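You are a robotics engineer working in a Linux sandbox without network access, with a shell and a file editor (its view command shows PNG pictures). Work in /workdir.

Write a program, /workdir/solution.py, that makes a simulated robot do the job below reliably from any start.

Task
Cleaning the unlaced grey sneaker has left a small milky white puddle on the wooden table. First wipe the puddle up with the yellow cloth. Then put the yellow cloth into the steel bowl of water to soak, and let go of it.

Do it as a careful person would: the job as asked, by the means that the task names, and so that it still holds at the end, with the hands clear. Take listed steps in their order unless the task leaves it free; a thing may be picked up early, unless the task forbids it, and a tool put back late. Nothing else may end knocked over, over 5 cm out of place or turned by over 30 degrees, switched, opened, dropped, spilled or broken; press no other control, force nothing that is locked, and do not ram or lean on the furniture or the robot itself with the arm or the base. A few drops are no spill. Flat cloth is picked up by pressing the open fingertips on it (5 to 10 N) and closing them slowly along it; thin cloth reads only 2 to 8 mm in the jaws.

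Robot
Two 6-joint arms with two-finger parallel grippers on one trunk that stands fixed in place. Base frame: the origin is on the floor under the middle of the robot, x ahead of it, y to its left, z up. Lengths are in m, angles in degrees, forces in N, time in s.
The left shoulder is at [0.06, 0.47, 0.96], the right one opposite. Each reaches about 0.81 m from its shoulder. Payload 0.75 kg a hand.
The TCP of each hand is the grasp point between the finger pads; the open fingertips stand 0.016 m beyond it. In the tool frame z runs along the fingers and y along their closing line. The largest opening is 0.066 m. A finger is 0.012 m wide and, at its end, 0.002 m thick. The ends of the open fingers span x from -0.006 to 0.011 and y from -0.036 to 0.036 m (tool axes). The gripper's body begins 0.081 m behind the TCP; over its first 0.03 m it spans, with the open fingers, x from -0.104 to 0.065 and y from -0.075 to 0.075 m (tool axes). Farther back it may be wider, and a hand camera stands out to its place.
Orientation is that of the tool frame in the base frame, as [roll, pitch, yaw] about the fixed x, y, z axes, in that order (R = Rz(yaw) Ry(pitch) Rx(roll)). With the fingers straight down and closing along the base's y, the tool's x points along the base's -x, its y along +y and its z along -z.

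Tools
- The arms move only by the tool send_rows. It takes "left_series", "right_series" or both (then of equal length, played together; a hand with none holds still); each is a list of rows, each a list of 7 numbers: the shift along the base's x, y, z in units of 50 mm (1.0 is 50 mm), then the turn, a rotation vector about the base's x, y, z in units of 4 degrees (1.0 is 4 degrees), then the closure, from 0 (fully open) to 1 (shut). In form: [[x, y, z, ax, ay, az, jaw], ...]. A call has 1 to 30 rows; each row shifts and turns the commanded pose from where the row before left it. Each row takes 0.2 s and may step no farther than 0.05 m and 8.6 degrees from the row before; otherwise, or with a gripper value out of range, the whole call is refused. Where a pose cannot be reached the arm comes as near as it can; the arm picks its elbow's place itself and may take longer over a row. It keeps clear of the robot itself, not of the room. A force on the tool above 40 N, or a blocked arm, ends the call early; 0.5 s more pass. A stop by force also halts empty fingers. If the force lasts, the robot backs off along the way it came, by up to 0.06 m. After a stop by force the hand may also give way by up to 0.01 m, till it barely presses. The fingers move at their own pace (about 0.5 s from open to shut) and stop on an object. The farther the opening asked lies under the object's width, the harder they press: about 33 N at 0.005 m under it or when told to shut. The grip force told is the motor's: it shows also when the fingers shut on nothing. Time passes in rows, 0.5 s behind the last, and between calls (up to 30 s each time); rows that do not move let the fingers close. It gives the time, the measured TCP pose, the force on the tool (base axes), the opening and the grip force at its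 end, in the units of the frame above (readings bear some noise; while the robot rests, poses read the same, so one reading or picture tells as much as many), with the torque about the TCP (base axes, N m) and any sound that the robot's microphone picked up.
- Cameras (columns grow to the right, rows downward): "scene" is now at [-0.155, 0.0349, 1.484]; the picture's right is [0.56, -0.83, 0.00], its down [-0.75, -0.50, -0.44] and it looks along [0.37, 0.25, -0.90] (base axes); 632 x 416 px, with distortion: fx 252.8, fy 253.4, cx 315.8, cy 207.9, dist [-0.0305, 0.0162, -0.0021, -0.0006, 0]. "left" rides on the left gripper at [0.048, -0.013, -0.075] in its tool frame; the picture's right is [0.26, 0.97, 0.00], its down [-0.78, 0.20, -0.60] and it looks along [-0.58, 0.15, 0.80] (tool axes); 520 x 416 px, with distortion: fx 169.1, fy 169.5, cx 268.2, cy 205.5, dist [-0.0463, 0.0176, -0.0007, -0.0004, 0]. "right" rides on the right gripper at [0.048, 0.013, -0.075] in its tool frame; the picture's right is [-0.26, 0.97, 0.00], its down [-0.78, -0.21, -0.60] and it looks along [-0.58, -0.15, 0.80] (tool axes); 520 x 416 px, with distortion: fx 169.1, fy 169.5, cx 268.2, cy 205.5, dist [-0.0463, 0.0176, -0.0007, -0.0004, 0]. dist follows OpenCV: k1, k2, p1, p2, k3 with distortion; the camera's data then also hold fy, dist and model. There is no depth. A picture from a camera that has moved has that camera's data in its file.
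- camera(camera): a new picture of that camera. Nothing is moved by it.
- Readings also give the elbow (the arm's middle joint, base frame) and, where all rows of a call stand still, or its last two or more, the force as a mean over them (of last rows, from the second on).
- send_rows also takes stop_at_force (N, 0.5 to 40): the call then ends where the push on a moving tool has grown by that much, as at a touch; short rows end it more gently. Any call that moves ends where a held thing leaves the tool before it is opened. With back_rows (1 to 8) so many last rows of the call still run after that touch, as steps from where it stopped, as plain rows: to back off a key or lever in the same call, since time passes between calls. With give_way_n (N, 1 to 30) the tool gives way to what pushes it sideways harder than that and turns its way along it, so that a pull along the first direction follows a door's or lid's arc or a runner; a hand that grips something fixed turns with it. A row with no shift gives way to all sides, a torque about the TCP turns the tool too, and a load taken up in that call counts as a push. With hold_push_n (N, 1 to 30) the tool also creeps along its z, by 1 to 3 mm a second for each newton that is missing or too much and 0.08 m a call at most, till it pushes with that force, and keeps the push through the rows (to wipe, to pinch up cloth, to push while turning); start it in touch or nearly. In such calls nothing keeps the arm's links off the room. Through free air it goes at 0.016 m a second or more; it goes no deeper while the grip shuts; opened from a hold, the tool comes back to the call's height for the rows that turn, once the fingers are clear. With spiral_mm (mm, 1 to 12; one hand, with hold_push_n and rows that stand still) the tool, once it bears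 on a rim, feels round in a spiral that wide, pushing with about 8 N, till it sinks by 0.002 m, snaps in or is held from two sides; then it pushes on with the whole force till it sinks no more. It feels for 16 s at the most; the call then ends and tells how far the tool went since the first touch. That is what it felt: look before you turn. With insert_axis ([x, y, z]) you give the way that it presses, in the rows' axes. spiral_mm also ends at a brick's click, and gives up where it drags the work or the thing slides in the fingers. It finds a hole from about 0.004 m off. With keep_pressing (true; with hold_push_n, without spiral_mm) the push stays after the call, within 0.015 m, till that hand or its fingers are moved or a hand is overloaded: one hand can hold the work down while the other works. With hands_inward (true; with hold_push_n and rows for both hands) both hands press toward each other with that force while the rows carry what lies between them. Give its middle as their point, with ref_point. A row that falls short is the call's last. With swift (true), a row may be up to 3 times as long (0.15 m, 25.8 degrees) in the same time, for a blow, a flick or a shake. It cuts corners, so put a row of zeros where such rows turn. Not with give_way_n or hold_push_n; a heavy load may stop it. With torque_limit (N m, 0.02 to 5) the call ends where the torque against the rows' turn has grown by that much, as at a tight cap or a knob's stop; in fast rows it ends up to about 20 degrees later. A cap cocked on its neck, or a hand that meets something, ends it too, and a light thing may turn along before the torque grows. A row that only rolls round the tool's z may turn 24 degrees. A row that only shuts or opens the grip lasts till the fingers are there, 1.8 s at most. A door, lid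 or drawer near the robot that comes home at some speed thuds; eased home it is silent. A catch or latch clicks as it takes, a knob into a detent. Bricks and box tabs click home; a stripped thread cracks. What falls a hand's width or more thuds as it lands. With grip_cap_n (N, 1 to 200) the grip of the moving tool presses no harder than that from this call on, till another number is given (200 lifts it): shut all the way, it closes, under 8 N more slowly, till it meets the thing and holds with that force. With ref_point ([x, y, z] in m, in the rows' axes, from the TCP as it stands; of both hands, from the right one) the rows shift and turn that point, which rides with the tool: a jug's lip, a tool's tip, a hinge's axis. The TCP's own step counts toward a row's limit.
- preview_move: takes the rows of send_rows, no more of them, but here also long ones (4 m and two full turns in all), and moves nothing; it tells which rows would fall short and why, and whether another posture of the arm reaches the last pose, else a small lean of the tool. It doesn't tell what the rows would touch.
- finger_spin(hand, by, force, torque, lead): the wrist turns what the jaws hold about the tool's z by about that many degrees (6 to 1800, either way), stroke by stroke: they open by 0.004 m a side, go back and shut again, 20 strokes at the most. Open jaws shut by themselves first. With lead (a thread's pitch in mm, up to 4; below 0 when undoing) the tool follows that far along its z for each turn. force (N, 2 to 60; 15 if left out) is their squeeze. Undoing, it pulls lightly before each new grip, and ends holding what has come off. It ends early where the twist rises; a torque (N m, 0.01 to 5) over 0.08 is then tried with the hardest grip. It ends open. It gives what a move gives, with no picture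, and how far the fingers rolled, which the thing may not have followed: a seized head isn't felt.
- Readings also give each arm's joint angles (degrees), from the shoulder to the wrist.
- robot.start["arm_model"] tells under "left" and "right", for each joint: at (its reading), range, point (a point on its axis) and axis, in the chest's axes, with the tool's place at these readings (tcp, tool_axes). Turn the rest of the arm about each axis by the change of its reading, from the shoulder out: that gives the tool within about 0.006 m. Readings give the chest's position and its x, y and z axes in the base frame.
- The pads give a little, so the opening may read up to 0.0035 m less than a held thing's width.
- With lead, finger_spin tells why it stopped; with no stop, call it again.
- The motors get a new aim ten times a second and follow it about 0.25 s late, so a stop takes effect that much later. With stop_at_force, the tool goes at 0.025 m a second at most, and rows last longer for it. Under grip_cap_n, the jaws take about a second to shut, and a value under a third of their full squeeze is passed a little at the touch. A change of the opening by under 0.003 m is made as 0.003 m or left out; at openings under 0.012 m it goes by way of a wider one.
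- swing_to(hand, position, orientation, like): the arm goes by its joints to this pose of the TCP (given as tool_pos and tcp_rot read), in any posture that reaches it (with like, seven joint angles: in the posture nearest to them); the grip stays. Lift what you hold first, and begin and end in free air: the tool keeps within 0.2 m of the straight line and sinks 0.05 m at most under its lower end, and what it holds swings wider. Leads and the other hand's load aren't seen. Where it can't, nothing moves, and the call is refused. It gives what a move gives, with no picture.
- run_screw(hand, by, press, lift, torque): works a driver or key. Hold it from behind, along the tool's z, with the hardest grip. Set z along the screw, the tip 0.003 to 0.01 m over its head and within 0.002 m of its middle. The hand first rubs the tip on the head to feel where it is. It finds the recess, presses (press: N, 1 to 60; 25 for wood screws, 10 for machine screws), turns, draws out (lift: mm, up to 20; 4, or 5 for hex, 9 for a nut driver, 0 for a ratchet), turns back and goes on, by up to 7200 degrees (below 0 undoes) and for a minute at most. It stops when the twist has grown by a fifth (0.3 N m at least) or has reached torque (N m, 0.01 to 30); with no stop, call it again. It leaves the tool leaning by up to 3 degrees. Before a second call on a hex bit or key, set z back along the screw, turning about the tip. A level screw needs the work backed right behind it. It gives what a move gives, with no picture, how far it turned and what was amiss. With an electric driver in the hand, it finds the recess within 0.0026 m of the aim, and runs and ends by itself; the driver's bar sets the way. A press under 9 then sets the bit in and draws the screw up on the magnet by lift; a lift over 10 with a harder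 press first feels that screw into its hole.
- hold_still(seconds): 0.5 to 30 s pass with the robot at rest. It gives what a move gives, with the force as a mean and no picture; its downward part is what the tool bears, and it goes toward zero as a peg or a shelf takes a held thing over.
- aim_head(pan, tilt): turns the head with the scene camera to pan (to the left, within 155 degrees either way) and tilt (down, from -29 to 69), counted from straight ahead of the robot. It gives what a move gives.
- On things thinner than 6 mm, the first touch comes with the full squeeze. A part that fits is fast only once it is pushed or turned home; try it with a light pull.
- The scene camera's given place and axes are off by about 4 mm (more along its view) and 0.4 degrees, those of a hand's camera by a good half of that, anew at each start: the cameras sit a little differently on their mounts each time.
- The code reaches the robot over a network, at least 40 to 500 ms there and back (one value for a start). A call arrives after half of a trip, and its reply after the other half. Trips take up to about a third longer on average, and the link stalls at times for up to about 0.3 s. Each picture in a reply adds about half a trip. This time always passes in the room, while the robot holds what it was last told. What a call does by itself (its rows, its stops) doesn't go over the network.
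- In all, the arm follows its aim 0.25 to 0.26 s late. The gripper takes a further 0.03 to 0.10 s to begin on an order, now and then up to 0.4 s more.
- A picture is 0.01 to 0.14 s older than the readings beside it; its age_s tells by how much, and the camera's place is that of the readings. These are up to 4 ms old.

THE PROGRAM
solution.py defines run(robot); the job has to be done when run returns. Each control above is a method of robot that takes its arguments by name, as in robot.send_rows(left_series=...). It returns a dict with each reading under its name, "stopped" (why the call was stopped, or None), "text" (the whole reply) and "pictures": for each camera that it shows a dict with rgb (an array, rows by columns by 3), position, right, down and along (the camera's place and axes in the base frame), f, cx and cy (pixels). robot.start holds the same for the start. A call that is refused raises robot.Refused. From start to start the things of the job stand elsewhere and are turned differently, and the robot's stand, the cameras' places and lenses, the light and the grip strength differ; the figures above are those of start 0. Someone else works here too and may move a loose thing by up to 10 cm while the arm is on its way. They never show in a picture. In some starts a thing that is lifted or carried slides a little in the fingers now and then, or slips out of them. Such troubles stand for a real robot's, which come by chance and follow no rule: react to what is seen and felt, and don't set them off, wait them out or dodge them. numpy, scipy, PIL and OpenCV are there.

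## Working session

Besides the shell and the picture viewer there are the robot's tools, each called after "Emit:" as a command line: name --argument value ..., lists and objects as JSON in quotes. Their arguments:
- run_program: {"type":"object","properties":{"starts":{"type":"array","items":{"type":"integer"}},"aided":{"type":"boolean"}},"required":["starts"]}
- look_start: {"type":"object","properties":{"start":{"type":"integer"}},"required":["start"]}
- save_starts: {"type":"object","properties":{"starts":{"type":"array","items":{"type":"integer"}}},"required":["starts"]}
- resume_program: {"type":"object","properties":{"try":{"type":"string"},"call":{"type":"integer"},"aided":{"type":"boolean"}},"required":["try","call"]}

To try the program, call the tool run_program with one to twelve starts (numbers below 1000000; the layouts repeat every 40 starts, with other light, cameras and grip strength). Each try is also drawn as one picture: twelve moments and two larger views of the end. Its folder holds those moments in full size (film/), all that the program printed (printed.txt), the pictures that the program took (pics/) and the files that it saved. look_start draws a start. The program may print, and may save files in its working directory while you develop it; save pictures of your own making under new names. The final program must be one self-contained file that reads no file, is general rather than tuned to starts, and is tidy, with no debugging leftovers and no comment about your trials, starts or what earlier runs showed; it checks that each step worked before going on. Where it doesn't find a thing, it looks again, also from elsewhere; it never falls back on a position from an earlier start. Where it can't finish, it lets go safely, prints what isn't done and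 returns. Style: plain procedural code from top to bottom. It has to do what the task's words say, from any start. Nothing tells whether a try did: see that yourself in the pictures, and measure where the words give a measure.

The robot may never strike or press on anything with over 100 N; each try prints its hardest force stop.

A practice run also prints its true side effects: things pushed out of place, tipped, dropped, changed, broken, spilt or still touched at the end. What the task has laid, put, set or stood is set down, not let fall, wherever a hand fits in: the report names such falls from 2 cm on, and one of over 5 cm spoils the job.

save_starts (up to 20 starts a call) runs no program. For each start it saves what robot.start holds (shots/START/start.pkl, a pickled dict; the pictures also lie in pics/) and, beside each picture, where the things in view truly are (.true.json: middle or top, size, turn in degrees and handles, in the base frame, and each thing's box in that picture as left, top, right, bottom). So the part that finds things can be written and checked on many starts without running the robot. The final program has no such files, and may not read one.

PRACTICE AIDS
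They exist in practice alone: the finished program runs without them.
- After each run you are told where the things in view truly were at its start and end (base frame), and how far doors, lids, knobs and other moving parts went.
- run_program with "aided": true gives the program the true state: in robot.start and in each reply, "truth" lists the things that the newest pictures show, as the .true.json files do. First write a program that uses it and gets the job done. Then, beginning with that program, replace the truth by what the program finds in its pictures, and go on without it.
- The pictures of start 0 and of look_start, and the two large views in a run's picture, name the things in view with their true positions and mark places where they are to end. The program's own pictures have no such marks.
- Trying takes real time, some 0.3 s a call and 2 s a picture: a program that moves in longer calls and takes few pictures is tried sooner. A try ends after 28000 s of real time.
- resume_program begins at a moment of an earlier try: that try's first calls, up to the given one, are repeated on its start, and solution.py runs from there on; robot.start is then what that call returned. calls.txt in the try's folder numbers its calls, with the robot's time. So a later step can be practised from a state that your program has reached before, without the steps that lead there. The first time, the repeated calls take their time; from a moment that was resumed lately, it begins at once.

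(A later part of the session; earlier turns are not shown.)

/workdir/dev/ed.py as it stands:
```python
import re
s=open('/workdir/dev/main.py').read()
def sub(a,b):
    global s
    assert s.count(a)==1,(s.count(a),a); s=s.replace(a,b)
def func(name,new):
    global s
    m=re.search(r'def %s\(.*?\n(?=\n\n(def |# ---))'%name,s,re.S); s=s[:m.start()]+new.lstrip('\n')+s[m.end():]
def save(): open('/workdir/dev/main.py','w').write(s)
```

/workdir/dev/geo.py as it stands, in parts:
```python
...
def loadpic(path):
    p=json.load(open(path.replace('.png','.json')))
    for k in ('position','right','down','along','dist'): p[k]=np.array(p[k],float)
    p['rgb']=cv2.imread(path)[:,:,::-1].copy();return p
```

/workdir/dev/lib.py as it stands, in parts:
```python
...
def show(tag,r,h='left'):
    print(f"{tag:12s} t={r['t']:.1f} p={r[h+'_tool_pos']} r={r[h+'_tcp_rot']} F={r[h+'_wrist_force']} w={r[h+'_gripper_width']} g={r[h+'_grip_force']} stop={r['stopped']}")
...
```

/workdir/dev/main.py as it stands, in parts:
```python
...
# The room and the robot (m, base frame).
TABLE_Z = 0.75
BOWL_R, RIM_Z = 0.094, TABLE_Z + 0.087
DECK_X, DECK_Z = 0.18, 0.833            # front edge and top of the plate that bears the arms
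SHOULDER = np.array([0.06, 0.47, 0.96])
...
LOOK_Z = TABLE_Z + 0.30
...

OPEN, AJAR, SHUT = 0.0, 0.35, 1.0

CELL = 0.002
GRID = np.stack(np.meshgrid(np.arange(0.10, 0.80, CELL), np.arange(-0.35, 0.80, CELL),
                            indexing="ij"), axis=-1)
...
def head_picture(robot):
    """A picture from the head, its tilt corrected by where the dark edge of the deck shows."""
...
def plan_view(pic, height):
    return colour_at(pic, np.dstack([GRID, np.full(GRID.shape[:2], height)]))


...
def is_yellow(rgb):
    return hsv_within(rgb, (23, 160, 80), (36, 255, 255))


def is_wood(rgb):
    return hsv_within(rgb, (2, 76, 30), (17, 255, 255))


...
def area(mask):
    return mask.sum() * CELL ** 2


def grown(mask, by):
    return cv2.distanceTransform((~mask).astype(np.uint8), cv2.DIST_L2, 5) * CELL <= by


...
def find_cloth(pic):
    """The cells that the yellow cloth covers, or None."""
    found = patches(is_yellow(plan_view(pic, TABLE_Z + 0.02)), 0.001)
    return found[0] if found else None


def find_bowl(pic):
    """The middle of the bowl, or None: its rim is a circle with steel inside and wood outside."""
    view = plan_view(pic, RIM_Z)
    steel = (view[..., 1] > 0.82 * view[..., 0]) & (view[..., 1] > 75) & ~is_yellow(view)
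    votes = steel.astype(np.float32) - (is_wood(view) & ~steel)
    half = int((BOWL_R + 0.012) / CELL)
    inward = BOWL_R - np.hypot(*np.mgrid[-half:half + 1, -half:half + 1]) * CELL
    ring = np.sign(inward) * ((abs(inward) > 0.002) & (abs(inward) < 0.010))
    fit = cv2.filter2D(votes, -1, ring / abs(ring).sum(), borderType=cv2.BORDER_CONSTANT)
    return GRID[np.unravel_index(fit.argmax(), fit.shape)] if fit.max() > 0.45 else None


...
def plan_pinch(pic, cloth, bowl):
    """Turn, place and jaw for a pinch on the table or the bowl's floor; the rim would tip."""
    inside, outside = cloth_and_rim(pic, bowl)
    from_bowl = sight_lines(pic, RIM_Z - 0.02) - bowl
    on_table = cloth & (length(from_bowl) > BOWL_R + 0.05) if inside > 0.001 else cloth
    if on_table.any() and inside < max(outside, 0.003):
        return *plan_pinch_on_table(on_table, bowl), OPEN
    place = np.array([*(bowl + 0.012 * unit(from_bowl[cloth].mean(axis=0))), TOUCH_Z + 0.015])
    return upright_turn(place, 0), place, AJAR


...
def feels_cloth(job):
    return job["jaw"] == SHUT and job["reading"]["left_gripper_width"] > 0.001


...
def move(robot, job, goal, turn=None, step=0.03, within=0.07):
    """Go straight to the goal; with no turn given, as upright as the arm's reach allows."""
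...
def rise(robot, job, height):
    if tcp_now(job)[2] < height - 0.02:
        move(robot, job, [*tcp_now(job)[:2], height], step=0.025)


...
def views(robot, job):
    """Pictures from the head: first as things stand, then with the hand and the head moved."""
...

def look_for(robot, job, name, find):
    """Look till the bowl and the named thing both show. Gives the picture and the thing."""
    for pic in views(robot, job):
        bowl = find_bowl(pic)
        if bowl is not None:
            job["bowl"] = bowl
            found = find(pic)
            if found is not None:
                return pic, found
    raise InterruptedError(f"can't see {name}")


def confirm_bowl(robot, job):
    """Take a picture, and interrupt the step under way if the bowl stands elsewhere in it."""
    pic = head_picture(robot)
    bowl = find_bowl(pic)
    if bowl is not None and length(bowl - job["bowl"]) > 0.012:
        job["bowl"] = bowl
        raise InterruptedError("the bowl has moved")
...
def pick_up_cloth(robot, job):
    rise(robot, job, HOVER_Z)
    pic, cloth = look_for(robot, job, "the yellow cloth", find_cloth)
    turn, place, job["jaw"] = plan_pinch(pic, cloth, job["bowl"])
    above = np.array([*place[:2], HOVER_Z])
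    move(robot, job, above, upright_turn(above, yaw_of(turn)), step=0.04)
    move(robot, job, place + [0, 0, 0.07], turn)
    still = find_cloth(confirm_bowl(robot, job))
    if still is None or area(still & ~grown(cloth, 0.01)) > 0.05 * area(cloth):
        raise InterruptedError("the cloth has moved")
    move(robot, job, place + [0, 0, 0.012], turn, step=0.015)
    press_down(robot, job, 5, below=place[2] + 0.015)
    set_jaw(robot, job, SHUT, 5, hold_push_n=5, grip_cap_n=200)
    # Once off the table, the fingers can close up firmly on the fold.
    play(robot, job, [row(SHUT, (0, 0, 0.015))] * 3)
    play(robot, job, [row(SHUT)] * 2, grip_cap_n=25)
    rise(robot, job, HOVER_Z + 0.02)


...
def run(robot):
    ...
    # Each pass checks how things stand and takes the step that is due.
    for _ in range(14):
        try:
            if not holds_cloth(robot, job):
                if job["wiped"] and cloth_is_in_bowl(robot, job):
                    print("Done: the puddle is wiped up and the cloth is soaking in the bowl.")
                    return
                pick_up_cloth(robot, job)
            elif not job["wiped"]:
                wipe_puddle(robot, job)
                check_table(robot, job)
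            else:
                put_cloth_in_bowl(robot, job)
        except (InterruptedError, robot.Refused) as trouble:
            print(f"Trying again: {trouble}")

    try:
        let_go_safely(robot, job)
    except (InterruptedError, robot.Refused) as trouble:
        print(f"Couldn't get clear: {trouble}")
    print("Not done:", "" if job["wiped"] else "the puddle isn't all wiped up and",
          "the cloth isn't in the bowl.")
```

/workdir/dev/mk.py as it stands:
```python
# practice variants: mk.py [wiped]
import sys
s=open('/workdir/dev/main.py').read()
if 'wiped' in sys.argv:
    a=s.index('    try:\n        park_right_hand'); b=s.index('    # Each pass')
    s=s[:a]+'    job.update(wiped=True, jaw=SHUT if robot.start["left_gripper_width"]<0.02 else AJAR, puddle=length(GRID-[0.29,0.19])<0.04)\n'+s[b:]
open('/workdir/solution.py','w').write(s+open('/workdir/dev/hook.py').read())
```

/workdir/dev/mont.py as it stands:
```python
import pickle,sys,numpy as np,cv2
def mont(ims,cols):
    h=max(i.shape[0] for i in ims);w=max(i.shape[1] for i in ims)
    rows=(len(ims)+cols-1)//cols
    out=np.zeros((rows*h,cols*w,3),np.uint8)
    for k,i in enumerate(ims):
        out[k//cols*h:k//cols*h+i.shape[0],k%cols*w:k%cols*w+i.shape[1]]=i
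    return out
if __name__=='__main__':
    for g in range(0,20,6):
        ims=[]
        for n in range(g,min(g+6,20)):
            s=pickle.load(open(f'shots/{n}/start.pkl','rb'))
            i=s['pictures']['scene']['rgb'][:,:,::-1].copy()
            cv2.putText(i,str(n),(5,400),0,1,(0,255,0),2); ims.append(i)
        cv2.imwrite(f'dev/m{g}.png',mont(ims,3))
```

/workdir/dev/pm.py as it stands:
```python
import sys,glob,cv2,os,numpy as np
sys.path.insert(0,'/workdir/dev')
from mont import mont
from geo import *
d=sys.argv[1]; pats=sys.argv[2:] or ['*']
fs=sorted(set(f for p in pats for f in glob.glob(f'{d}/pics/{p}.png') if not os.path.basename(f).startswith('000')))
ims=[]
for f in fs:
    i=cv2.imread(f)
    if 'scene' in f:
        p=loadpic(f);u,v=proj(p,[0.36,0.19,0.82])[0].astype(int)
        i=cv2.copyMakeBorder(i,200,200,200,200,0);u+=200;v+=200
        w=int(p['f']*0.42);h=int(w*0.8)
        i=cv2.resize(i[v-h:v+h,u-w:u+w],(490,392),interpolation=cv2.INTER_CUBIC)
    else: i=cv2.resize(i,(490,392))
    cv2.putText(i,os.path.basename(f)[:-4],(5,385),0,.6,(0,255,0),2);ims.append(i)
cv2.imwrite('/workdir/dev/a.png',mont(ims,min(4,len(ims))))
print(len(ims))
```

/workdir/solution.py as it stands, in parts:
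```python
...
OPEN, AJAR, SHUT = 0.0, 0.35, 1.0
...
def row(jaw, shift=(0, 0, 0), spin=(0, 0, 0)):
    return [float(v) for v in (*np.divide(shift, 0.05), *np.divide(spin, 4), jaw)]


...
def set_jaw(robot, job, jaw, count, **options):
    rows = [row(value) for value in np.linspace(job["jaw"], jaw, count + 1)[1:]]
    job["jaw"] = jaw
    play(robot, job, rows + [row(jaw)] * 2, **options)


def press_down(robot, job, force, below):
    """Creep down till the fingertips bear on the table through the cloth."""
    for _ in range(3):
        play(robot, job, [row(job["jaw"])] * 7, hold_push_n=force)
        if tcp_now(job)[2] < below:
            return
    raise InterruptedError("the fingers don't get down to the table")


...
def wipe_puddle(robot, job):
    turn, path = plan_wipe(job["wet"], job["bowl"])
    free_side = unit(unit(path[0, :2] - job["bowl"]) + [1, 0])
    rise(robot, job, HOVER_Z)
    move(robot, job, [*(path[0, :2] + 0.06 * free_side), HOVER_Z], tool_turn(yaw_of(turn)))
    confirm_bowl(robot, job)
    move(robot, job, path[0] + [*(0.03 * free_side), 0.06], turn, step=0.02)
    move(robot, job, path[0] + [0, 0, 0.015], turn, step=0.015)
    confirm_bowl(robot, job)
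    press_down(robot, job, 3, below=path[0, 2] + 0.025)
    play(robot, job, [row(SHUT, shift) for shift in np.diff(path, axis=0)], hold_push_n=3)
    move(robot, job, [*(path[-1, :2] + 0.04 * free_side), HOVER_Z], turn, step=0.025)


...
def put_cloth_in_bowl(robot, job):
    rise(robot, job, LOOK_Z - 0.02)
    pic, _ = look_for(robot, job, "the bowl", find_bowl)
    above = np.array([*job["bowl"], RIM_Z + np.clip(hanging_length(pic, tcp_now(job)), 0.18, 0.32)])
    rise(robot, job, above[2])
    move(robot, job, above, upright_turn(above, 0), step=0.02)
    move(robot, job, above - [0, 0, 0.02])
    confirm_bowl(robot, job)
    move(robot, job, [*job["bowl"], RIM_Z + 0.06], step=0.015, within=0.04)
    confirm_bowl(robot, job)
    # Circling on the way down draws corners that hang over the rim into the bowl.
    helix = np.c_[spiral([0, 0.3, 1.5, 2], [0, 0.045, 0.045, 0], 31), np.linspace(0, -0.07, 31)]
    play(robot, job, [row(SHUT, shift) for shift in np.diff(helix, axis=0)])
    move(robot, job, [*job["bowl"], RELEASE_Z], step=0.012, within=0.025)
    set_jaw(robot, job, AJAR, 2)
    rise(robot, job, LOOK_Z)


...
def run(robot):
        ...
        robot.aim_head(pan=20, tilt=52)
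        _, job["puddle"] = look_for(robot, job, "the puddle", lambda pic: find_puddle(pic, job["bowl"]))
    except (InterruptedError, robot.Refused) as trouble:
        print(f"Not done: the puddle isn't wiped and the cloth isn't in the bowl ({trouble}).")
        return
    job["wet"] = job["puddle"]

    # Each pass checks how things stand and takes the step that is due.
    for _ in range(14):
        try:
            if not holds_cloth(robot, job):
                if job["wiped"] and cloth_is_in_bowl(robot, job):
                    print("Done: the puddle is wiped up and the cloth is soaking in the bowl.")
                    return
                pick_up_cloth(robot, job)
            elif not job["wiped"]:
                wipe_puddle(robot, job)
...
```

Emit:
resume_program --try "023_start293" --call 1 --aided true

```text
start 293: the program ran to its end; ended at 94 s after 48 calls; force stops 0; side effects: none; picture: runs/028_start293/film.png
truly, at the start (base frame, m): microfibre cloth middle [0.352, 0.082, 0.768], its own corners [[0.213, 0.048, 0.753], [0.313, 0.041, 0.778], [0.458, 0.132, 0.764], [0.329, 0.154, 0.752]], 45% lying open; steel bowl middle [0.333, 0.353, 0.793], turned -134.0 degrees; unlaced sneaker middle [0.375, 0.63, 0.814], turned 45.0 degrees; horsehair brush middle [0.508, 0.479, 0.771], turned 1.0 degrees
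truly, at the end (base frame, m): microfibre cloth middle [0.326, 0.339, 0.789], its own corners [[0.314, 0.362, 0.757], [0.297, 0.351, 0.766], [0.407, 0.356, 0.799], [0.273, 0.329, 0.782]], 20% lying open; steel bowl middle [0.333, 0.353, 0.793], turned -134.0 degrees; horsehair brush middle [0.508, 0.479, 0.771], turned 1.0 degrees; microfibre cloth middle [0.578, 0.299, 0.762], its own corners [[0.567, 0.213, 0.757], [0.542, 0.352, 0.768], [0.644, 0.398, 0.752], [0.498, 0.345, 0.768]], 44% lying open; unlaced sneaker middle [0.375, 0.63, 0.814], turned 45.0 degrees; shoe stacker middle [0.626, 0.139, 0.824], turned -47.0 degrees; laced sneaker middle [0.619, 0.133, 0.805], turned 51.0 degrees
Trying again: the fingers don't get down to the table
Done: the puddle is wiped up and the cloth is soaking in the bowl.
```

```bash
cd /workdir && grep -v "TRUE\|find_bowl\|camera" runs/028_start293/log.txt | sed -n 16,40p | cut -c1-150; grep "hanging\|smears" runs/027_start246/log.txt; python dev/pm.py runs/028_start293; cp dev/a.png dev/a1.png;  python dev/pm.py runs/027_start246; python - <<'E'
import cv2,numpy as np
def tiles(f):
    i=cv2.imread(f); return [i[r*392:r*392+392,c*490:c*490+490] for r in range(i.shape[0]//392) for c in range(4)]
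a=tiles('/workdir/dev/a.png');b=tiles('/workdir/dev/a1.png')
cv2.imwrite('/workdir/dev/a.png',cv2.resize(np.vstack([np.hstack([a[k] for k in (3,4,5,8,10)]),np.hstack([b[k] for k in (4,5,6,7,8)])]),None,fx=.75,fy=.75,interpolation=cv2.INTER_AREA))
E
```

```text
    holds_cloth -> 1.0
    fit_gripper -> (29, [0.17, -0.42, 0.89], [0.247, 0.183, 0.764], [0.299, 0.247, 0.764])
13 move<wipe_puddle t=26.4 p=[0.2856, 0.1746, 0.9536] r=[177.4, 2.7, -151.1] F=[9.6, -12.6, 1.3] w=0.0066 g=7.1 j5=73.3  
15 move<wipe_puddle t=28.6 p=[0.2682, 0.2036, 0.8348] r=[155.6, 4.1, -151.0] F=[-7.3, 11.5, 1.8] w=0.0066 g=7.6 j5=75.3  
16 move<wipe_puddle t=30.3 p=[0.2555, 0.2236, 0.7821] r=[153.6, 3.9, -151.2] F=[1.5, -4.0, 6.2] w=0.0066 g=7.2 j5=67.0  
18 press_down<wipe_puddle t=33.5 p=[0.2342, 0.2285, 0.8481] r=[151.5, 3.8, -150.9] F=[4.5, -5.9, -1.3] w=0.0059 g=19.9 j5=77.8  
19 press_down<press_down<wipe_puddle t=35.6 p=[0.2326, 0.2305, 0.8443] r=[151.9, 3.7, -151.0] F=[5.9, -10.2, -0.9] w=0.0059 g=20.1 j5=76.6  
20 press_down<press_down<wipe_puddle t=37.6 p=[0.2308, 0.2337, 0.8384] r=[152.2, 3.7, -151.0] F=[4.9, -8.8, -0.3] w=0.0059 g=19.8 j5=74.9  
21 press_down<press_down<wipe_puddle t=39.6 p=[0.2302, 0.2364, 0.8331] r=[152.7, 3.7, -150.9] F=[2.8, -5.3, 0.9] w=0.0059 g=20.3 j5=73.2  
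    holds_cloth -> 1.0
    fit_gripper -> (29, [0.17, -0.42, 0.89], [0.247, 0.183, 0.764], [0.299, 0.247, 0.764])
22 move<rise<wipe_puddle t=41.3 p=[0.2329, 0.2379, 0.9337] r=[178.7, 0.0, -150.7] F=[6.8, -11.0, 0.5] w=0.0056 g=19.5 j5=65.3  
23 move<wipe_puddle t=42.5 p=[0.2799, 0.1762, 0.9456] r=[-178.5, 0.2, -150.6] F=[-7.3, 9.3, -3.5] w=0.0056 g=20.4 j5=67.1  
25 move<wipe_puddle t=44.8 p=[0.2706, 0.2002, 0.8254] r=[153.6, 3.1, -151.0] F=[-7.1, 11.5, 1.9] w=0.0056 g=19.4 j5=76.9  
26 move<wipe_puddle t=46.2 p=[0.2577, 0.2229, 0.7832] r=[153.7, 3.9, -150.8] F=[3.5, -2.7, 6.0] w=0.0056 g=19.9 j5=67.3  
28 press_down<press_down<wipe_puddle t=48.4 p=[0.2566, 0.2243, 0.778] r=[154.0, 4.1, -150.9] F=[2.2, -2.6, 9.6] w=0.0056 g=20.0 j5=66.0  
29 wipe_puddle t=55.2 p=[0.2499, 0.2465, 0.7768] r=[152.5, 4.2, -151.2] F=[9.6, -10.4, -2.9] w=0.0056 g=20.2 j5=64.7  
30 wipe_puddle t=61.8 p=[0.2492, 0.2006, 0.7766] r=[153.1, 4.4, -151.1] F=[-5.4, 14.7, 10.7] w=0.0056 g=20.4 j5=69.1  
31 wipe_puddle t=68.4 p=[0.2575, 0.2233, 0.7751] r=[153.8, 4.2, -151.3] F=[9.0, -15.0, 7.7] w=0.0056 g=20.0 j5=66.0  
32 move<wipe_puddle t=70.4 p=[0.2708, 0.1999, 0.9249] r=[150.8, 3.5, -150.9] F=[1.2, 0.2, -8.8] w=0.0056 g=20.0 j5=95.3  
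33 move<check_table t=72.0 p=[0.3403, 0.1937, 1.0273] r=[179.0, -0.5, -150.5] F=[1.5, -2.0, -5.7] w=0.0056 g=19.5 j5=86.8  
    find_smears -> (0.0, '')
    holds_cloth -> 1.0
    hanging_length -> 0.216
36 move<rise<put_cloth_in_bowl t=73.5 p=[0.3417, 0.1929, 1.053] r=[-179.3, -0.3, -150.5] F=[0.2, -0.9, -7.8] w=0.0056 g=20.0 j5=89.7  
    find_smears -> (0.0, '')
    hanging_length -> 0.284
13
11
```

View /workdir/dev/a.png

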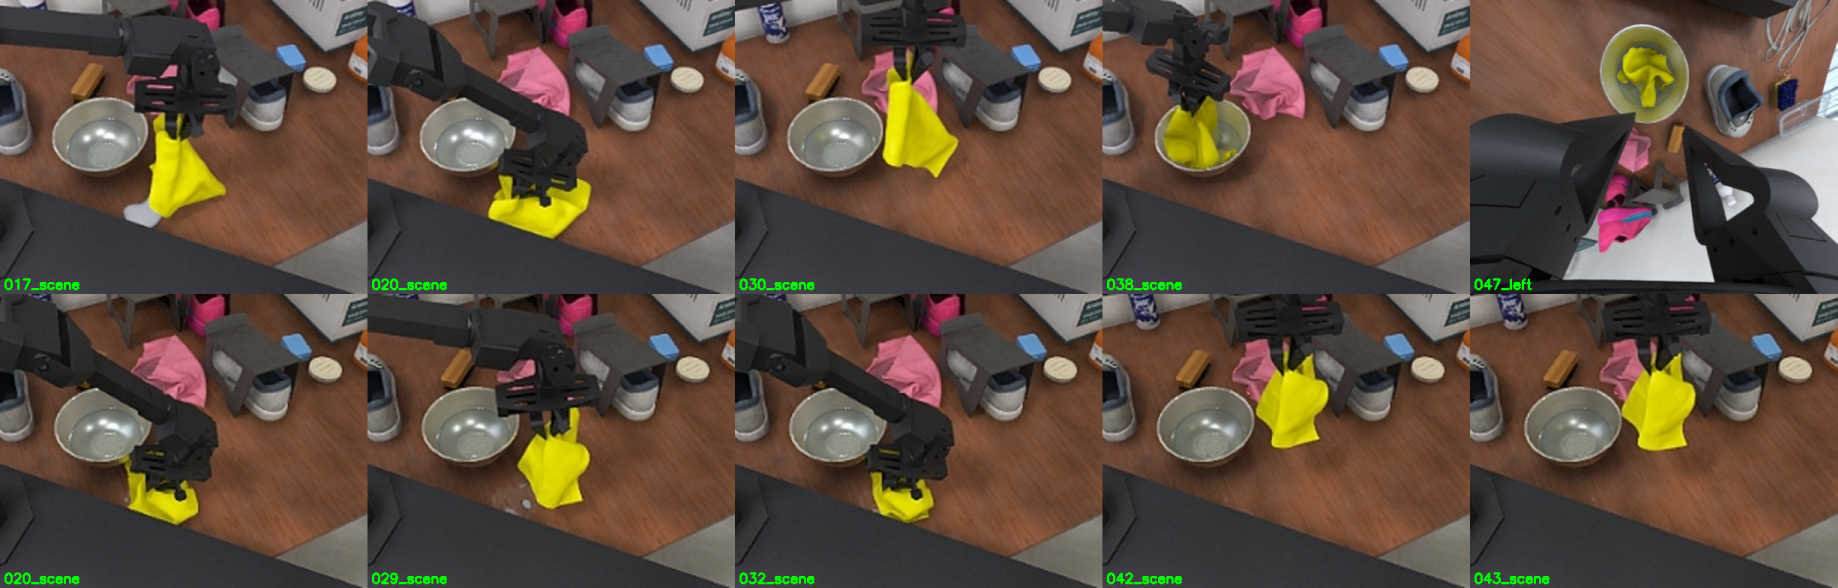

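```bash
cd /workdir; grep -h "set_jaw<put" runs/023*/log.txt runs/010*/printed.txt | grep -o "w=[0-9.]*" | sort | sed -n '1p;$p'
cd dev && python - <<'E'
from ed import *
sub('''def press_down(robot''','''def release(robot, job):
    for _ in range(3):
        set_jaw(robot, job, AJAR, 2)
        if job["reading"]["left_gripper_width"] > 0.03:
            return
    job["jaw"] = SHUT
    raise InterruptedError("the fingers don't open")


def press_down(robot''')
sub('''within=0.025)
    set_jaw(robot, job, AJAR, 2)''','''within=0.025)
    release(robot, job)''')
sub('''step=0.02)
        set_jaw(robot, job, AJAR, 2)''','''step=0.02)
        release(robot, job)''')
save()
E
cd ..; python dev/mk.py; cat >> solution.py <<'E'
_pd=press_down; _n=[0]
def press_down(robot,job,force,below):
    if force==3 and not _n[0]:
        _n[0]=1
        robot.send_rows(left_series=[row(SHUT,(-0.002,0,0.025))]*4)
        robot.send_rows(left_series=[row(0.1)]*6)
        robot.send_rows(left_series=[row(0.1,(0,0,0.025))]*3)
    _pd(robot,job,force,below)
E
```

```text
w=0.0424
w=0.0434
```

Emit:
resume_program --try "023_start293" --call 1 --aided true

```text
start 293: the program ran to its end; ended at 105 s after 56 calls; force stops 0; side effects: none; picture: runs/029_start293/film.png
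truly, at the start (base frame, m): microfibre cloth middle [0.352, 0.082, 0.768], its own corners [[0.213, 0.048, 0.753], [0.313, 0.041, 0.778], [0.458, 0.132, 0.764], [0.329, 0.154, 0.752]], 45% lying open; steel bowl middle [0.333, 0.353, 0.793], turned -134.0 degrees; unlaced sneaker middle [0.375, 0.63, 0.814], turned 45.0 degrees; horsehair brush middle [0.508, 0.479, 0.771], turned 1.0 degrees
truly, at the end (base frame, m): microfibre cloth middle [0.331, 0.347, 0.795], its own corners [[0.322, 0.364, 0.756], [0.291, 0.349, 0.769], [0.373, 0.357, 0.758], [0.299, 0.351, 0.755]], 18% lying open; steel bowl middle [0.333, 0.353, 0.793], turned -134.0 degrees; horsehair brush middle [0.508, 0.479, 0.771], turned 1.0 degrees; microfibre cloth middle [0.578, 0.299, 0.762], its own corners [[0.567, 0.213, 0.757], [0.542, 0.352, 0.768], [0.644, 0.398, 0.752], [0.498, 0.345, 0.768]], 44% lying open; unlaced sneaker middle [0.375, 0.63, 0.814], turned 45.0 degrees; shoe stacker middle [0.626, 0.139, 0.824], turned -47.0 degrees; laced sneaker middle [0.619, 0.133, 0.805], turned 51.0 degrees
Trying again: the fingers feel no cloth
Trying again: stopped in row 2 (left hand): the held thing left the tool; the commanded pose is now the measured one
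Done: the puddle is wiped up and the cloth is soaking in the bowl.
```

```bash
cd /workdir; python dev/mk.py; sed -i 's/for _ in range(14):/for _ in range(1):/' solution.py
```

```text
(no output)
```

Emit:
resume_program --try "023_start246" --call 1 --aided true

```text
start 246: the program ran to its end; ended at 33 s after 16 calls; force stops 0; side effects: none; picture: runs/030_start246/film.png
truly, at the start (base frame, m): microfibre cloth middle [0.352, 0.082, 0.768], its own corners [[0.213, 0.048, 0.753], [0.313, 0.041, 0.778], [0.458, 0.132, 0.764], [0.329, 0.154, 0.752]], 45% lying open; steel bowl middle [0.339, 0.357, 0.793], turned 137.0 degrees; horsehair brush middle [0.508, 0.479, 0.771], turned 1.0 degrees; unlaced sneaker middle [0.375, 0.63, 0.814], turned 45.0 degrees; microfibre cloth middle [0.578, 0.299, 0.762], its own corners [[0.567, 0.213, 0.757], [0.542, 0.352, 0.768], [0.644, 0.398, 0.752], [0.498, 0.345, 0.768]], 44% lying open
truly, at the end (base frame, m): microfibre cloth middle [0.273, 0.22, 0.775], its own corners [[0.259, 0.224, 0.752], [0.267, 0.174, 0.805], [0.336, 0.306, 0.752], [0.183, 0.241, 0.759]], 35% lying open; steel bowl middle [0.339, 0.357, 0.793], turned 137.0 degrees; shoe stacker middle [0.626, 0.139, 0.824], turned -47.0 degrees; microfibre cloth middle [0.578, 0.299, 0.762], its own corners [[0.567, 0.213, 0.757], [0.542, 0.352, 0.768], [0.644, 0.398, 0.752], [0.498, 0.345, 0.768]], 44% lying open; horsehair brush middle [0.508, 0.479, 0.771], turned 1.0 degrees; laced sneaker middle [0.619, 0.133, 0.805], turned 51.0 degrees
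Not done: the puddle isn't all wiped up and the cloth isn't in the bowl.
```

```bash
cd /workdir && grep -v "TRUE\|find_bowl\|camera" runs/029_start293/log.txt | sed -n 21,48p | cut -c1-190; python dev/pm.py runs/029_start293; python - <<'E'
import cv2,numpy as np
def tiles(f):
    i=cv2.imread(f); return [i[r*392:r*392+392,c*490:c*490+490] for r in range(i.shape[0]//392) for c in range(4)]
a=tiles('/workdir/dev/a.png')
cv2.imwrite('/workdir/dev/a.png',cv2.resize(np.hstack([a[k] for k in (5,7,8,9,10)]),None,fx=.75,fy=.75,interpolation=cv2.INTER_AREA))
E
```

```text
18 press_down<wipe_puddle t=31.8 p=[0.2455, 0.2297, 0.8649] r=[151.4, 3.7, -151.2] F=[0.1, 0.5, -8.5] w=0.0066 g=8.1 j5=81.1  
19 press_down<wipe_puddle t=34.0 p=[0.2455, 0.2296, 0.8672] r=[151.3, 3.7, -151.2] F=[1.0, -1.5, -7.0] w=0.0591 g=0.0 j5=81.5  
20 press_down<wipe_puddle t=35.2 p=[0.2468, 0.2276, 0.9403] r=[151.5, 3.6, -151.2] F=[0.0, -1.0, -8.8] w=0.0591 g=0.1 j5=94.0  
21 press_down<press_down<wipe_puddle t=37.7 p=[0.2466, 0.2284, 0.9385] r=[151.8, 3.6, -151.2] F=[7.9, -12.7, 0.1] w=0.0 g=15.5 j5=93.3  
22 move<rise<holds_cloth t=39.3 p=[0.2499, 0.2289, 1.0485] r=[179.6, -0.1, -150.9] F=[4.9, -7.2, 1.5] w=0.0 g=15.9 j5=87.1  
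    hanging_length -> 0.0
    holds_cloth -> 0.0
    find_cloth -> (237.1, [0.285, 0.217])
    cloth_and_rim -> [0.0, 0.0194]
    fit_gripper -> (42, [-0.08, -0.07, 0.99], [0.283, 0.213, 0.766], [0.283, 0.213, 0.766])
25 move<pick_up_cloth t=41.0 p=[0.2802, 0.2132, 0.9524] r=[-178.0, 0.1, -139.1] F=[0.1, -1.9, 5.7] w=0.066 g=0.0 j5=66.6  
26 move<pick_up_cloth t=42.6 p=[0.2823, 0.2143, 0.8333] r=[-179.9, 5.9, -137.5] F=[0.5, 1.5, 6.0] w=0.066 g=0.1 j5=46.8  
    find_cloth -> (182.6, [0.268, 0.208])
28 move<pick_up_cloth t=44.2 p=[0.2835, 0.2109, 0.779] r=[179.8, 6.3, -138.3] F=[1.4, -2.4, 5.8] w=0.066 g=0.1 j5=37.9  
29 press_down<press_down<pick_up_cloth t=46.2 p=[0.2839, 0.211, 0.7727] r=[179.9, 6.3, -138.6] F=[-1.6, -0.5, 12.7] w=0.066 g=0.1 j5=36.7  
30 set_jaw<pick_up_cloth t=47.9 p=[0.2824, 0.2128, 0.7718] r=[179.5, 6.4, -139.4] F=[1.6, -1.3, 6.1] w=0.037 g=2.7 j5=36.8 stopped in row 2 (left hand): the held thing left the tool; the com
    holds_cloth -> 1.0
    fit_gripper -> (29, [0.17, -0.42, 0.89], [0.247, 0.183, 0.764], [0.299, 0.247, 0.764])
31 move<rise<wipe_puddle t=50.0 p=[0.2806, 0.2128, 0.9302] r=[178.4, -0.1, -139.1] F=[0.2, -1.6, -8.6] w=0.0069 g=11.3 j5=66.4  
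32 move<wipe_puddle t=51.0 p=[0.2859, 0.174, 0.9511] r=[-178.1, -0.2, -150.1] F=[-7.3, 10.4, -4.0] w=0.0069 g=11.8 j5=68.0  
34 move<wipe_puddle t=53.2 p=[0.2687, 0.201, 0.8259] r=[153.6, 3.0, -151.4] F=[-7.6, 11.6, 2.2] w=0.0069 g=11.6 j5=76.6  
35 move<wipe_puddle t=54.7 p=[0.2557, 0.2228, 0.7818] r=[153.4, 3.7, -151.3] F=[0.9, -2.4, 7.3] w=0.0069 g=11.5 j5=67.3  
37 press_down<press_down<wipe_puddle t=56.9 p=[0.2553, 0.2243, 0.7768] r=[153.8, 3.8, -151.4] F=[2.2, -5.4, 8.0] w=0.0069 g=11.7 j5=65.9  
38 wipe_puddle t=63.5 p=[0.2496, 0.2477, 0.7741] r=[152.2, 4.0, -151.5] F=[9.9, -10.3, -2.4] w=0.0069 g=11.9 j5=64.5  
39 wipe_puddle t=70.1 p=[0.2479, 0.2013, 0.7741] r=[152.9, 4.0, -151.5] F=[-4.9, 14.0, 9.2] w=0.0066 g=11.3 j5=68.9  
40 wipe_puddle t=76.7 p=[0.256, 0.2236, 0.7726] r=[153.7, 3.9, -151.6] F=[9.0, -15.5, 7.5] w=0.0069 g=12.0 j5=65.6  
41 move<wipe_puddle t=78.7 p=[0.2711, 0.1989, 0.9235] r=[150.9, 3.8, -150.8] F=[0.9, -0.5, -8.7] w=0.0069 g=11.7 j5=95.0  
42 move<check_table t=80.4 p=[0.3396, 0.1958, 1.0281] r=[179.3, -0.8, -150.3] F=[1.0, -1.7, -6.5] w=0.0066 g=11.5 j5=86.5  
16
```

View /workdir/dev/a.png

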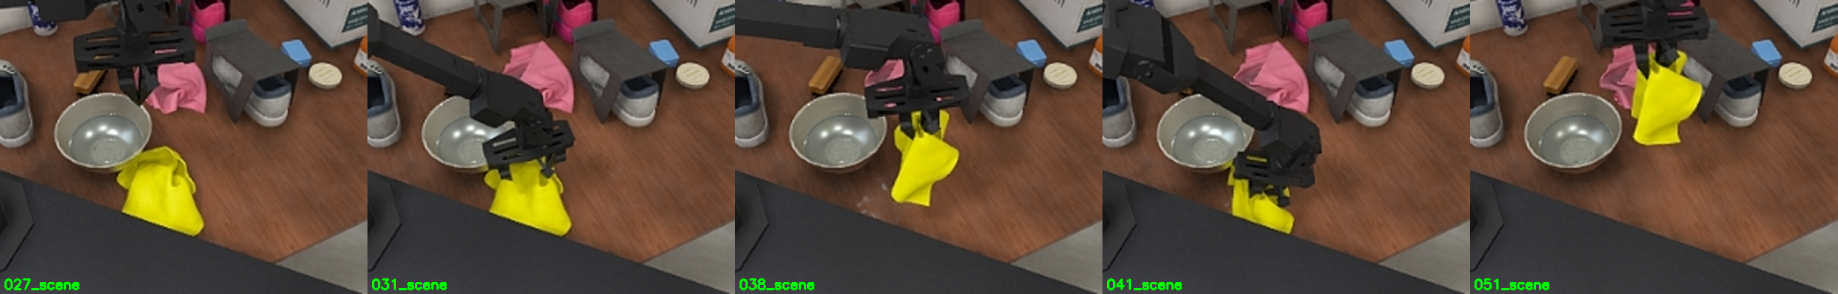

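```bash
cd /workdir/dev && python - <<'E'
from ed import *
sub('''job["jaw"] == SHUT and job["reading"]["left_gripper_width"] > 0.001''','''job["jaw"] == SHUT and 0.001 < job["reading"]["left_gripper_width"] < 0.03''')
sub('''def find_bowl(pic):''','''def cloth_has_moved(pic, cloth):
    """Whether wood shows where the cloth lay, or cloth shows beside that place."""
    view = plan_view(pic, CLOTH_Z)
    left_bare = is_wood(view) & ~grown(~cloth, 0.01)
    beside = is_yellow(view) & grown(cloth, 0.12) & ~grown(cloth, 0.01)
    return area(left_bare | beside) > 0.1 * area(cloth)


def find_bowl(pic):''')
sub("plan_view(pic, TABLE_Z + 0.02)","plan_view(pic, CLOTH_Z)")
sub("TABLE_Z = 0.75\n","TABLE_Z = 0.75\nCLOTH_Z = TABLE_Z + 0.02                # mean height of a crumpled cloth\n")
sub('''    still = find_cloth(confirm_bowl(robot, job))
    if still is None or area(still & ~grown(cloth, 0.01)) > 0.05 * area(cloth):
''','''    if cloth_has_moved(confirm_bowl(robot, job), cloth):
''')
import ed,re
ed.s=re.sub(r'def views\(robot, job\):.*?\n\n\n','',ed.s,count=1,flags=re.S)
func('look_for','''
def look_for(robot, job, name, find):
    """Look, if need be with hand and head moved, till the bowl and the named thing both show."""
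    for view in [None, *OTHER_VIEWS]:
        if view is not None:
            x, y, pan, tilt = view
            rise(robot, job, LOOK_Z)
            move(robot, job, [x, y, LOOK_Z + 0.07])
            robot.aim_head(pan=pan, tilt=tilt)
        pic = head_picture(robot)
        bowl = find_bowl(pic)
        if bowl is not None:
            job["bowl"] = bowl
            found = find(pic)
            if found is not None:
                return pic, found
    raise InterruptedError(f"can't see {'the bowl' if bowl is None else name}")
''')
sub('''OPEN, AJAR, SHUT''','''# For a second look: x and y of the left hand, pan and tilt of the head.
OTHER_VIEWS = [(0.40, 0.16, 20, 55), (0.33, 0.10, 5, 45), (0.30, 0.55, 30, 60)]

OPEN, AJAR, SHUT''')
sub('''CELL = 0.002
''','''# The cells of the plan views.
CELL = 0.002
''')
sub('''    """Turn, place and jaw for a pinch on the table or the bowl's floor; the rim would tip."""''',
    '''    """Turn, place and jaw for a pinch on the table or the bowl's floor, never on its rim."""''')
sub('''    print("Not done:", "" if job["wiped"] else "the puddle isn't all wiped up and",
          "the cloth isn't in the bowl.")''','''    if not job["wiped"]:
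        print("Not done: the puddle isn't all wiped up.")
    print("Not done: the cloth isn't soaking in the bowl.")''')
save()
E
cd .. && cat > dev/t9.py <<'E'
import sys,glob,os
sys.path.insert(0,'/workdir/dev')
from geo import loadpic
from main import *
import main
out=[];det=[]
for d in sorted(glob.glob('runs/010_*')+glob.glob('runs/023_*')):
    fs=sorted(glob.glob(d+'/pics/*scene.png'))
    c=find_cloth(loadpic(fs[2]));p=loadpic(fs[3]);v=plan_view(p,CLOTH_Z)
    out.append(area(is_wood(v)&~grown(~c,.01)|is_yellow(v)&grown(c,.12)&~grown(c,.01))/area(c))
    det.append([[cloth_has_moved(p,np.roll(c,s*k,ax)) for ax in (0,1) for s in (1,-1)] for k in (15,25,50)])
print(np.round(max(out),3)); print(np.mean(det,0))
E
python dev/t9.py; python -m pyflakes dev/main.py 2>&1 | head; awk 'length>105' dev/main.py; cp dev/main.py solution.py; sed -n '1,45p;/^# -* moving/,$p' solution.py
```

```text
0.009
[[0.04166667 0.         1.         1.        ]
 [1.         1.         1.         1.        ]
 [1.         1.         1.         1.        ]]
python3.13: No module named pyflakes
"""Wipe the puddle up with the yellow cloth, then leave the cloth in the bowl of water.

The left hand does the work. Pictures are redrawn as plan views on a level grid, so that
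sizes and places can be read from them in metres.
"""
import cv2
import numpy as np
from scipy import ndimage
from scipy.spatial.transform import Rotation

# The room and the robot (m, base frame).
TABLE_Z = 0.75
CLOTH_Z = TABLE_Z + 0.02                # mean height of a crumpled cloth
BOWL_R, RIM_Z = 0.094, TABLE_Z + 0.087
DECK_X, DECK_Z = 0.18, 0.833            # front edge and top of the plate that bears the arms
SHOULDER = np.array([0.06, 0.47, 0.96])
WRIST_REACH, WRIST_TO_TCP, TCP_TO_TIP = 0.55, 0.2, 0.016
RIGHT_REST = np.array([0.38, -0.45, 1.05])

# Heights of the TCP.
TOUCH_Z = TABLE_Z + TCP_TO_TIP
HOVER_Z = TABLE_Z + 0.19
LOOK_Z = TABLE_Z + 0.30
RELEASE_Z = RIM_Z - 0.027

# For a second look: x and y of the left hand, pan and tilt of the head.
OTHER_VIEWS = [(0.40, 0.16, 20, 55), (0.33, 0.10, 5, 45), (0.30, 0.55, 30, 60)]

OPEN, AJAR, SHUT = 0.0, 0.35, 1.0

# The cells of the plan views.
CELL = 0.002
GRID = np.stack(np.meshgrid(np.arange(0.10, 0.80, CELL), np.arange(-0.35, 0.80, CELL),
                            indexing="ij"), axis=-1)


# ---------------------------------------------------------------- seeing

def length(vectors):
    return np.linalg.norm(vectors, axis=-1)


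def unit(vector):
    return vector / max(length(vector), 1e-9)

# ---------------------------------------------------------------- moving

def tcp_now(job):
    return np.array(job["reading"]["left_tool_pos"])


def turn_now(job):
    return Rotation.from_euler("xyz", job["reading"]["left_tcp_rot"], degrees=True)


def yaw_of(turn):
    ahead = turn.apply([-1, 0, 0])
    return np.degrees(np.arctan2(ahead[1], ahead[0]))


def row(jaw, shift=(0, 0, 0), spin=(0, 0, 0)):
    return [float(v) for v in (*np.divide(shift, 0.05), *np.divide(spin, 4), jaw)]


def feels_cloth(job):
    return job["jaw"] == SHUT and 0.001 < job["reading"]["left_gripper_width"] < 0.03


def play(robot, job, rows, **options):
    """Send rows to the left hand. A stop or a lost cloth interrupts the step under way."""
    for first in range(0, len(rows), 30):
        felt = feels_cloth(job)
        job["reading"] = robot.send_rows(left_series=rows[first:first + 30], **options)
        if job["reading"]["stopped"]:
            raise InterruptedError(job["reading"]["stopped"])
        if felt and not feels_cloth(job):
            raise InterruptedError("the fingers feel no cloth")


def move(robot, job, goal, turn=None, step=0.03, within=0.07):
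    """Go straight to the goal; with no turn given, as upright as the arm's reach allows."""
    goal = np.asarray(goal, float)
    if turn is None:
        turn = upright_turn(goal, yaw_of(turn_now(job)))
    shift, spin = goal - tcp_now(job), (turn * turn_now(job).inv()).as_rotvec(degrees=True)
    count = int(max(length(shift) / step, length(spin) / 7)) + 1
    play(robot, job, [row(job["jaw"], shift / count, spin / count)] * count)
    if length(goal - tcp_now(job)) > within:
        raise InterruptedError("the hand doesn't get to its place")


def rise(robot, job, height):
    if tcp_now(job)[2] < height - 0.02:
        move(robot, job, [*tcp_now(job)[:2], height], step=0.025)


def set_jaw(robot, job, jaw, count, **options):
    rows = [row(value) for value in np.linspace(job["jaw"], jaw, count + 1)[1:]]
    job["jaw"] = jaw
    play(robot, job, rows + [row(jaw)] * 2, **options)


def release(robot, job):
    for _ in range(3):
        set_jaw(robot, job, AJAR, 2)
        if job["reading"]["left_gripper_width"] > 0.03:
            return
    job["jaw"] = SHUT
    raise InterruptedError("the fingers don't open")


def press_down(robot, job, force, below):
    """Creep down till the fingertips bear on the table through the cloth."""
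    for _ in range(3):
        play(robot, job, [row(job["jaw"])] * 7, hold_push_n=force)
        if tcp_now(job)[2] < below:
            return
    raise InterruptedError("the fingers don't get down to the table")


def park_right_hand(robot, job):
    shift = RIGHT_REST - job["reading"]["right_tool_pos"]
    if length(shift) > 0.08:
        count = int(length(shift) / 0.045) + 1
        job["reading"] = robot.send_rows(right_series=[row(OPEN, shift / count)] * count)
    if length(RIGHT_REST - job["reading"]["right_tool_pos"]) > 0.1:
        raise InterruptedError("the right hand doesn't get out of the way")


# ---------------------------------------------------------------- the steps

def look_for(robot, job, name, find):
    """Look, if need be with hand and head moved, till the bowl and the named thing both show."""
    for view in [None, *OTHER_VIEWS]:
        if view is not None:
            x, y, pan, tilt = view
            rise(robot, job, LOOK_Z)
            move(robot, job, [x, y, LOOK_Z + 0.07])
            robot.aim_head(pan=pan, tilt=tilt)
        pic = head_picture(robot)
        bowl = find_bowl(pic)
        if bowl is not None:
            job["bowl"] = bowl
            found = find(pic)
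            if found is not None:
                return pic, found
    raise InterruptedError(f"can't see {'the bowl' if bowl is None else name}")


def confirm_bowl(robot, job):
    """Take a picture, and interrupt the step under way if the bowl stands elsewhere in it."""
    pic = head_picture(robot)
    bowl = find_bowl(pic)
    if bowl is not None and length(bowl - job["bowl"]) > 0.012:
        job["bowl"] = bowl
        raise InterruptedError("the bowl has moved")
    return pic


def holds_cloth(robot, job):
    """Whether the fingers feel the cloth or, failing that, it is seen hanging from them."""
    if job["jaw"] != SHUT or feels_cloth(job):
        return feels_cloth(job)
    rise(robot, job, LOOK_Z)
    return hanging_length(head_picture(robot), tcp_now(job)) > 0


def pick_up_cloth(robot, job):
    rise(robot, job, HOVER_Z)
    pic, cloth = look_for(robot, job, "the yellow cloth", find_cloth)
    turn, place, job["jaw"] = plan_pinch(pic, cloth, job["bowl"])
    above = np.array([*place[:2], HOVER_Z])
    move(robot, job, above, upright_turn(above, yaw_of(turn)), step=0.04)
    move(robot, job, place + [0, 0, 0.07], turn)
    if cloth_has_moved(confirm_bowl(robot, job), cloth):
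        raise InterruptedError("the cloth has moved")
    move(robot, job, place + [0, 0, 0.012], turn, step=0.015)
    press_down(robot, job, 5, below=place[2] + 0.015)
    set_jaw(robot, job, SHUT, 5, hold_push_n=5, grip_cap_n=200)
    # Once off the table, the fingers can close up firmly on the fold.
    play(robot, job, [row(SHUT, (0, 0, 0.015))] * 3)
    play(robot, job, [row(SHUT)] * 2, grip_cap_n=25)
    rise(robot, job, HOVER_Z + 0.02)


def wipe_puddle(robot, job):
    turn, path = plan_wipe(job["wet"], job["bowl"])
    free_side = unit(unit(path[0, :2] - job["bowl"]) + [1, 0])
    rise(robot, job, HOVER_Z)
    move(robot, job, [*(path[0, :2] + 0.06 * free_side), HOVER_Z], tool_turn(yaw_of(turn)))
    confirm_bowl(robot, job)
    move(robot, job, path[0] + [*(0.03 * free_side), 0.06], turn, step=0.02)
    move(robot, job, path[0] + [0, 0, 0.015], turn, step=0.015)
    confirm_bowl(robot, job)
    press_down(robot, job, 3, below=path[0, 2] + 0.025)
    play(robot, job, [row(SHUT, shift) for shift in np.diff(path, axis=0)], hold_push_n=3)
    move(robot, job, [*(path[-1, :2] + 0.04 * free_side), HOVER_Z], turn, step=0.025)


def check_table(robot, job):
    """Hold the cloth beyond the puddle and note what is left of it."""
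    middle = GRID[job["puddle"]].mean(axis=0)
    move(robot, job, [*(middle + [0.09, -0.03]), LOOK_Z - 0.02])
    _, job["wet"] = look_for(robot, job, "the wiped place",
                             lambda pic: find_smears(pic, job["puddle"], job["bowl"]))
    job["wiped"] = area(job["wet"]) < 1e-4


def put_cloth_in_bowl(robot, job):
    rise(robot, job, LOOK_Z - 0.02)
    pic, _ = look_for(robot, job, "the bowl", find_bowl)
    above = np.array([*job["bowl"], RIM_Z + np.clip(hanging_length(pic, tcp_now(job)), 0.18, 0.32)])
    rise(robot, job, above[2])
    move(robot, job, above, upright_turn(above, 0), step=0.02)
    move(robot, job, above - [0, 0, 0.02])
    confirm_bowl(robot, job)
    move(robot, job, [*job["bowl"], RIM_Z + 0.06], step=0.015, within=0.04)
    confirm_bowl(robot, job)
    # Circling on the way down draws corners that hang over the rim into the bowl.
    helix = np.c_[spiral([0, 0.3, 1.5, 2], [0, 0.045, 0.045, 0], 31), np.linspace(0, -0.07, 31)]
    play(robot, job, [row(SHUT, shift) for shift in np.diff(helix, axis=0)])
    move(robot, job, [*job["bowl"], RELEASE_Z], step=0.012, within=0.025)
    release(robot, job)
    rise(robot, job, LOOK_Z)


def cloth_is_in_bowl(robot, job):
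    """Look from the head, and from the hand for the side of the bowl that the head can't see."""
    rise(robot, job, LOOK_Z)
    pic, _ = look_for(robot, job, "the yellow cloth", find_cloth)
    areas = [cloth_and_rim(pic, job["bowl"])]
    move(robot, job, [*job["bowl"], LOOK_Z])
    pic = robot.camera(camera="left")["pictures"]["left"]
    bowl = find_bowl(pic)
    if bowl is not None:
        areas.append(cloth_and_rim(pic, bowl))
    inside, outside = np.max(areas, axis=0)
    return inside > 0.003 and outside < 0.1 * inside


def let_go_safely(robot, job):
    """Lay a cloth that is still held on the table, and lift the hand clear."""
    if holds_cloth(robot, job):
        turn, path = plan_wipe(job["puddle"], job["bowl"])
        rise(robot, job, HOVER_Z)
        move(robot, job, [*path[0, :2], tcp_now(job)[2]])
        move(robot, job, path[0] + [0, 0, 0.03], turn, step=0.02)
        release(robot, job)
    rise(robot, job, LOOK_Z)


def run(robot):
    job = {"reading": robot.start, "jaw": OPEN, "wiped": False}
    try:
        park_right_hand(robot, job)
        robot.aim_head(pan=20, tilt=52)
        _, job["puddle"] = look_for(robot, job, "the puddle", lambda pic: find_puddle(pic, job["bowl"]))
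    except (InterruptedError, robot.Refused) as trouble:
        print(f"Not done: the puddle isn't wiped and the cloth isn't in the bowl ({trouble}).")
        return
    job["wet"] = job["puddle"]

    # Each pass checks how things stand and takes the step that is due.
    for _ in range(14):
        try:
            if not holds_cloth(robot, job):
                if job["wiped"] and cloth_is_in_bowl(robot, job):
                    print("Done: the puddle is wiped up and the cloth is soaking in the bowl.")
                    return
                pick_up_cloth(robot, job)
            elif not job["wiped"]:
                wipe_puddle(robot, job)
                check_table(robot, job)
            else:
                put_cloth_in_bowl(robot, job)
        except (InterruptedError, robot.Refused) as trouble:
            print(f"Trying again: {trouble}")

    try:
        let_go_safely(robot, job)
    except (InterruptedError, robot.Refused) as trouble:
        print(f"Couldn't get clear: {trouble}")
    if not job["wiped"]:
        print("Not done: the puddle isn't all wiped up.")
    print("Not done: the cloth isn't soaking in the bowl.")
```

```bash
cd /workdir/dev && python - <<'E'
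from ed import *
func('feels_cloth','''
def feels_cloth(job):
    width, force = job["reading"]["left_gripper_width"], job["reading"]["left_grip_force"]
    return job["jaw"] == SHUT and 0.001 < width < 0.03 and force > 1
''')
save()
E
cd .. && cp dev/main.py solution.py && python -c "import solution" && grep -n "open(\|truth\|take_picture\|views(" solution.py; rm -rf __pycache__; wc -l solution.py; md5sum solution.py
```

```text
547 solution.py
4b980d3fa288bd20d47e4adbb444a7a5  solution.py
```

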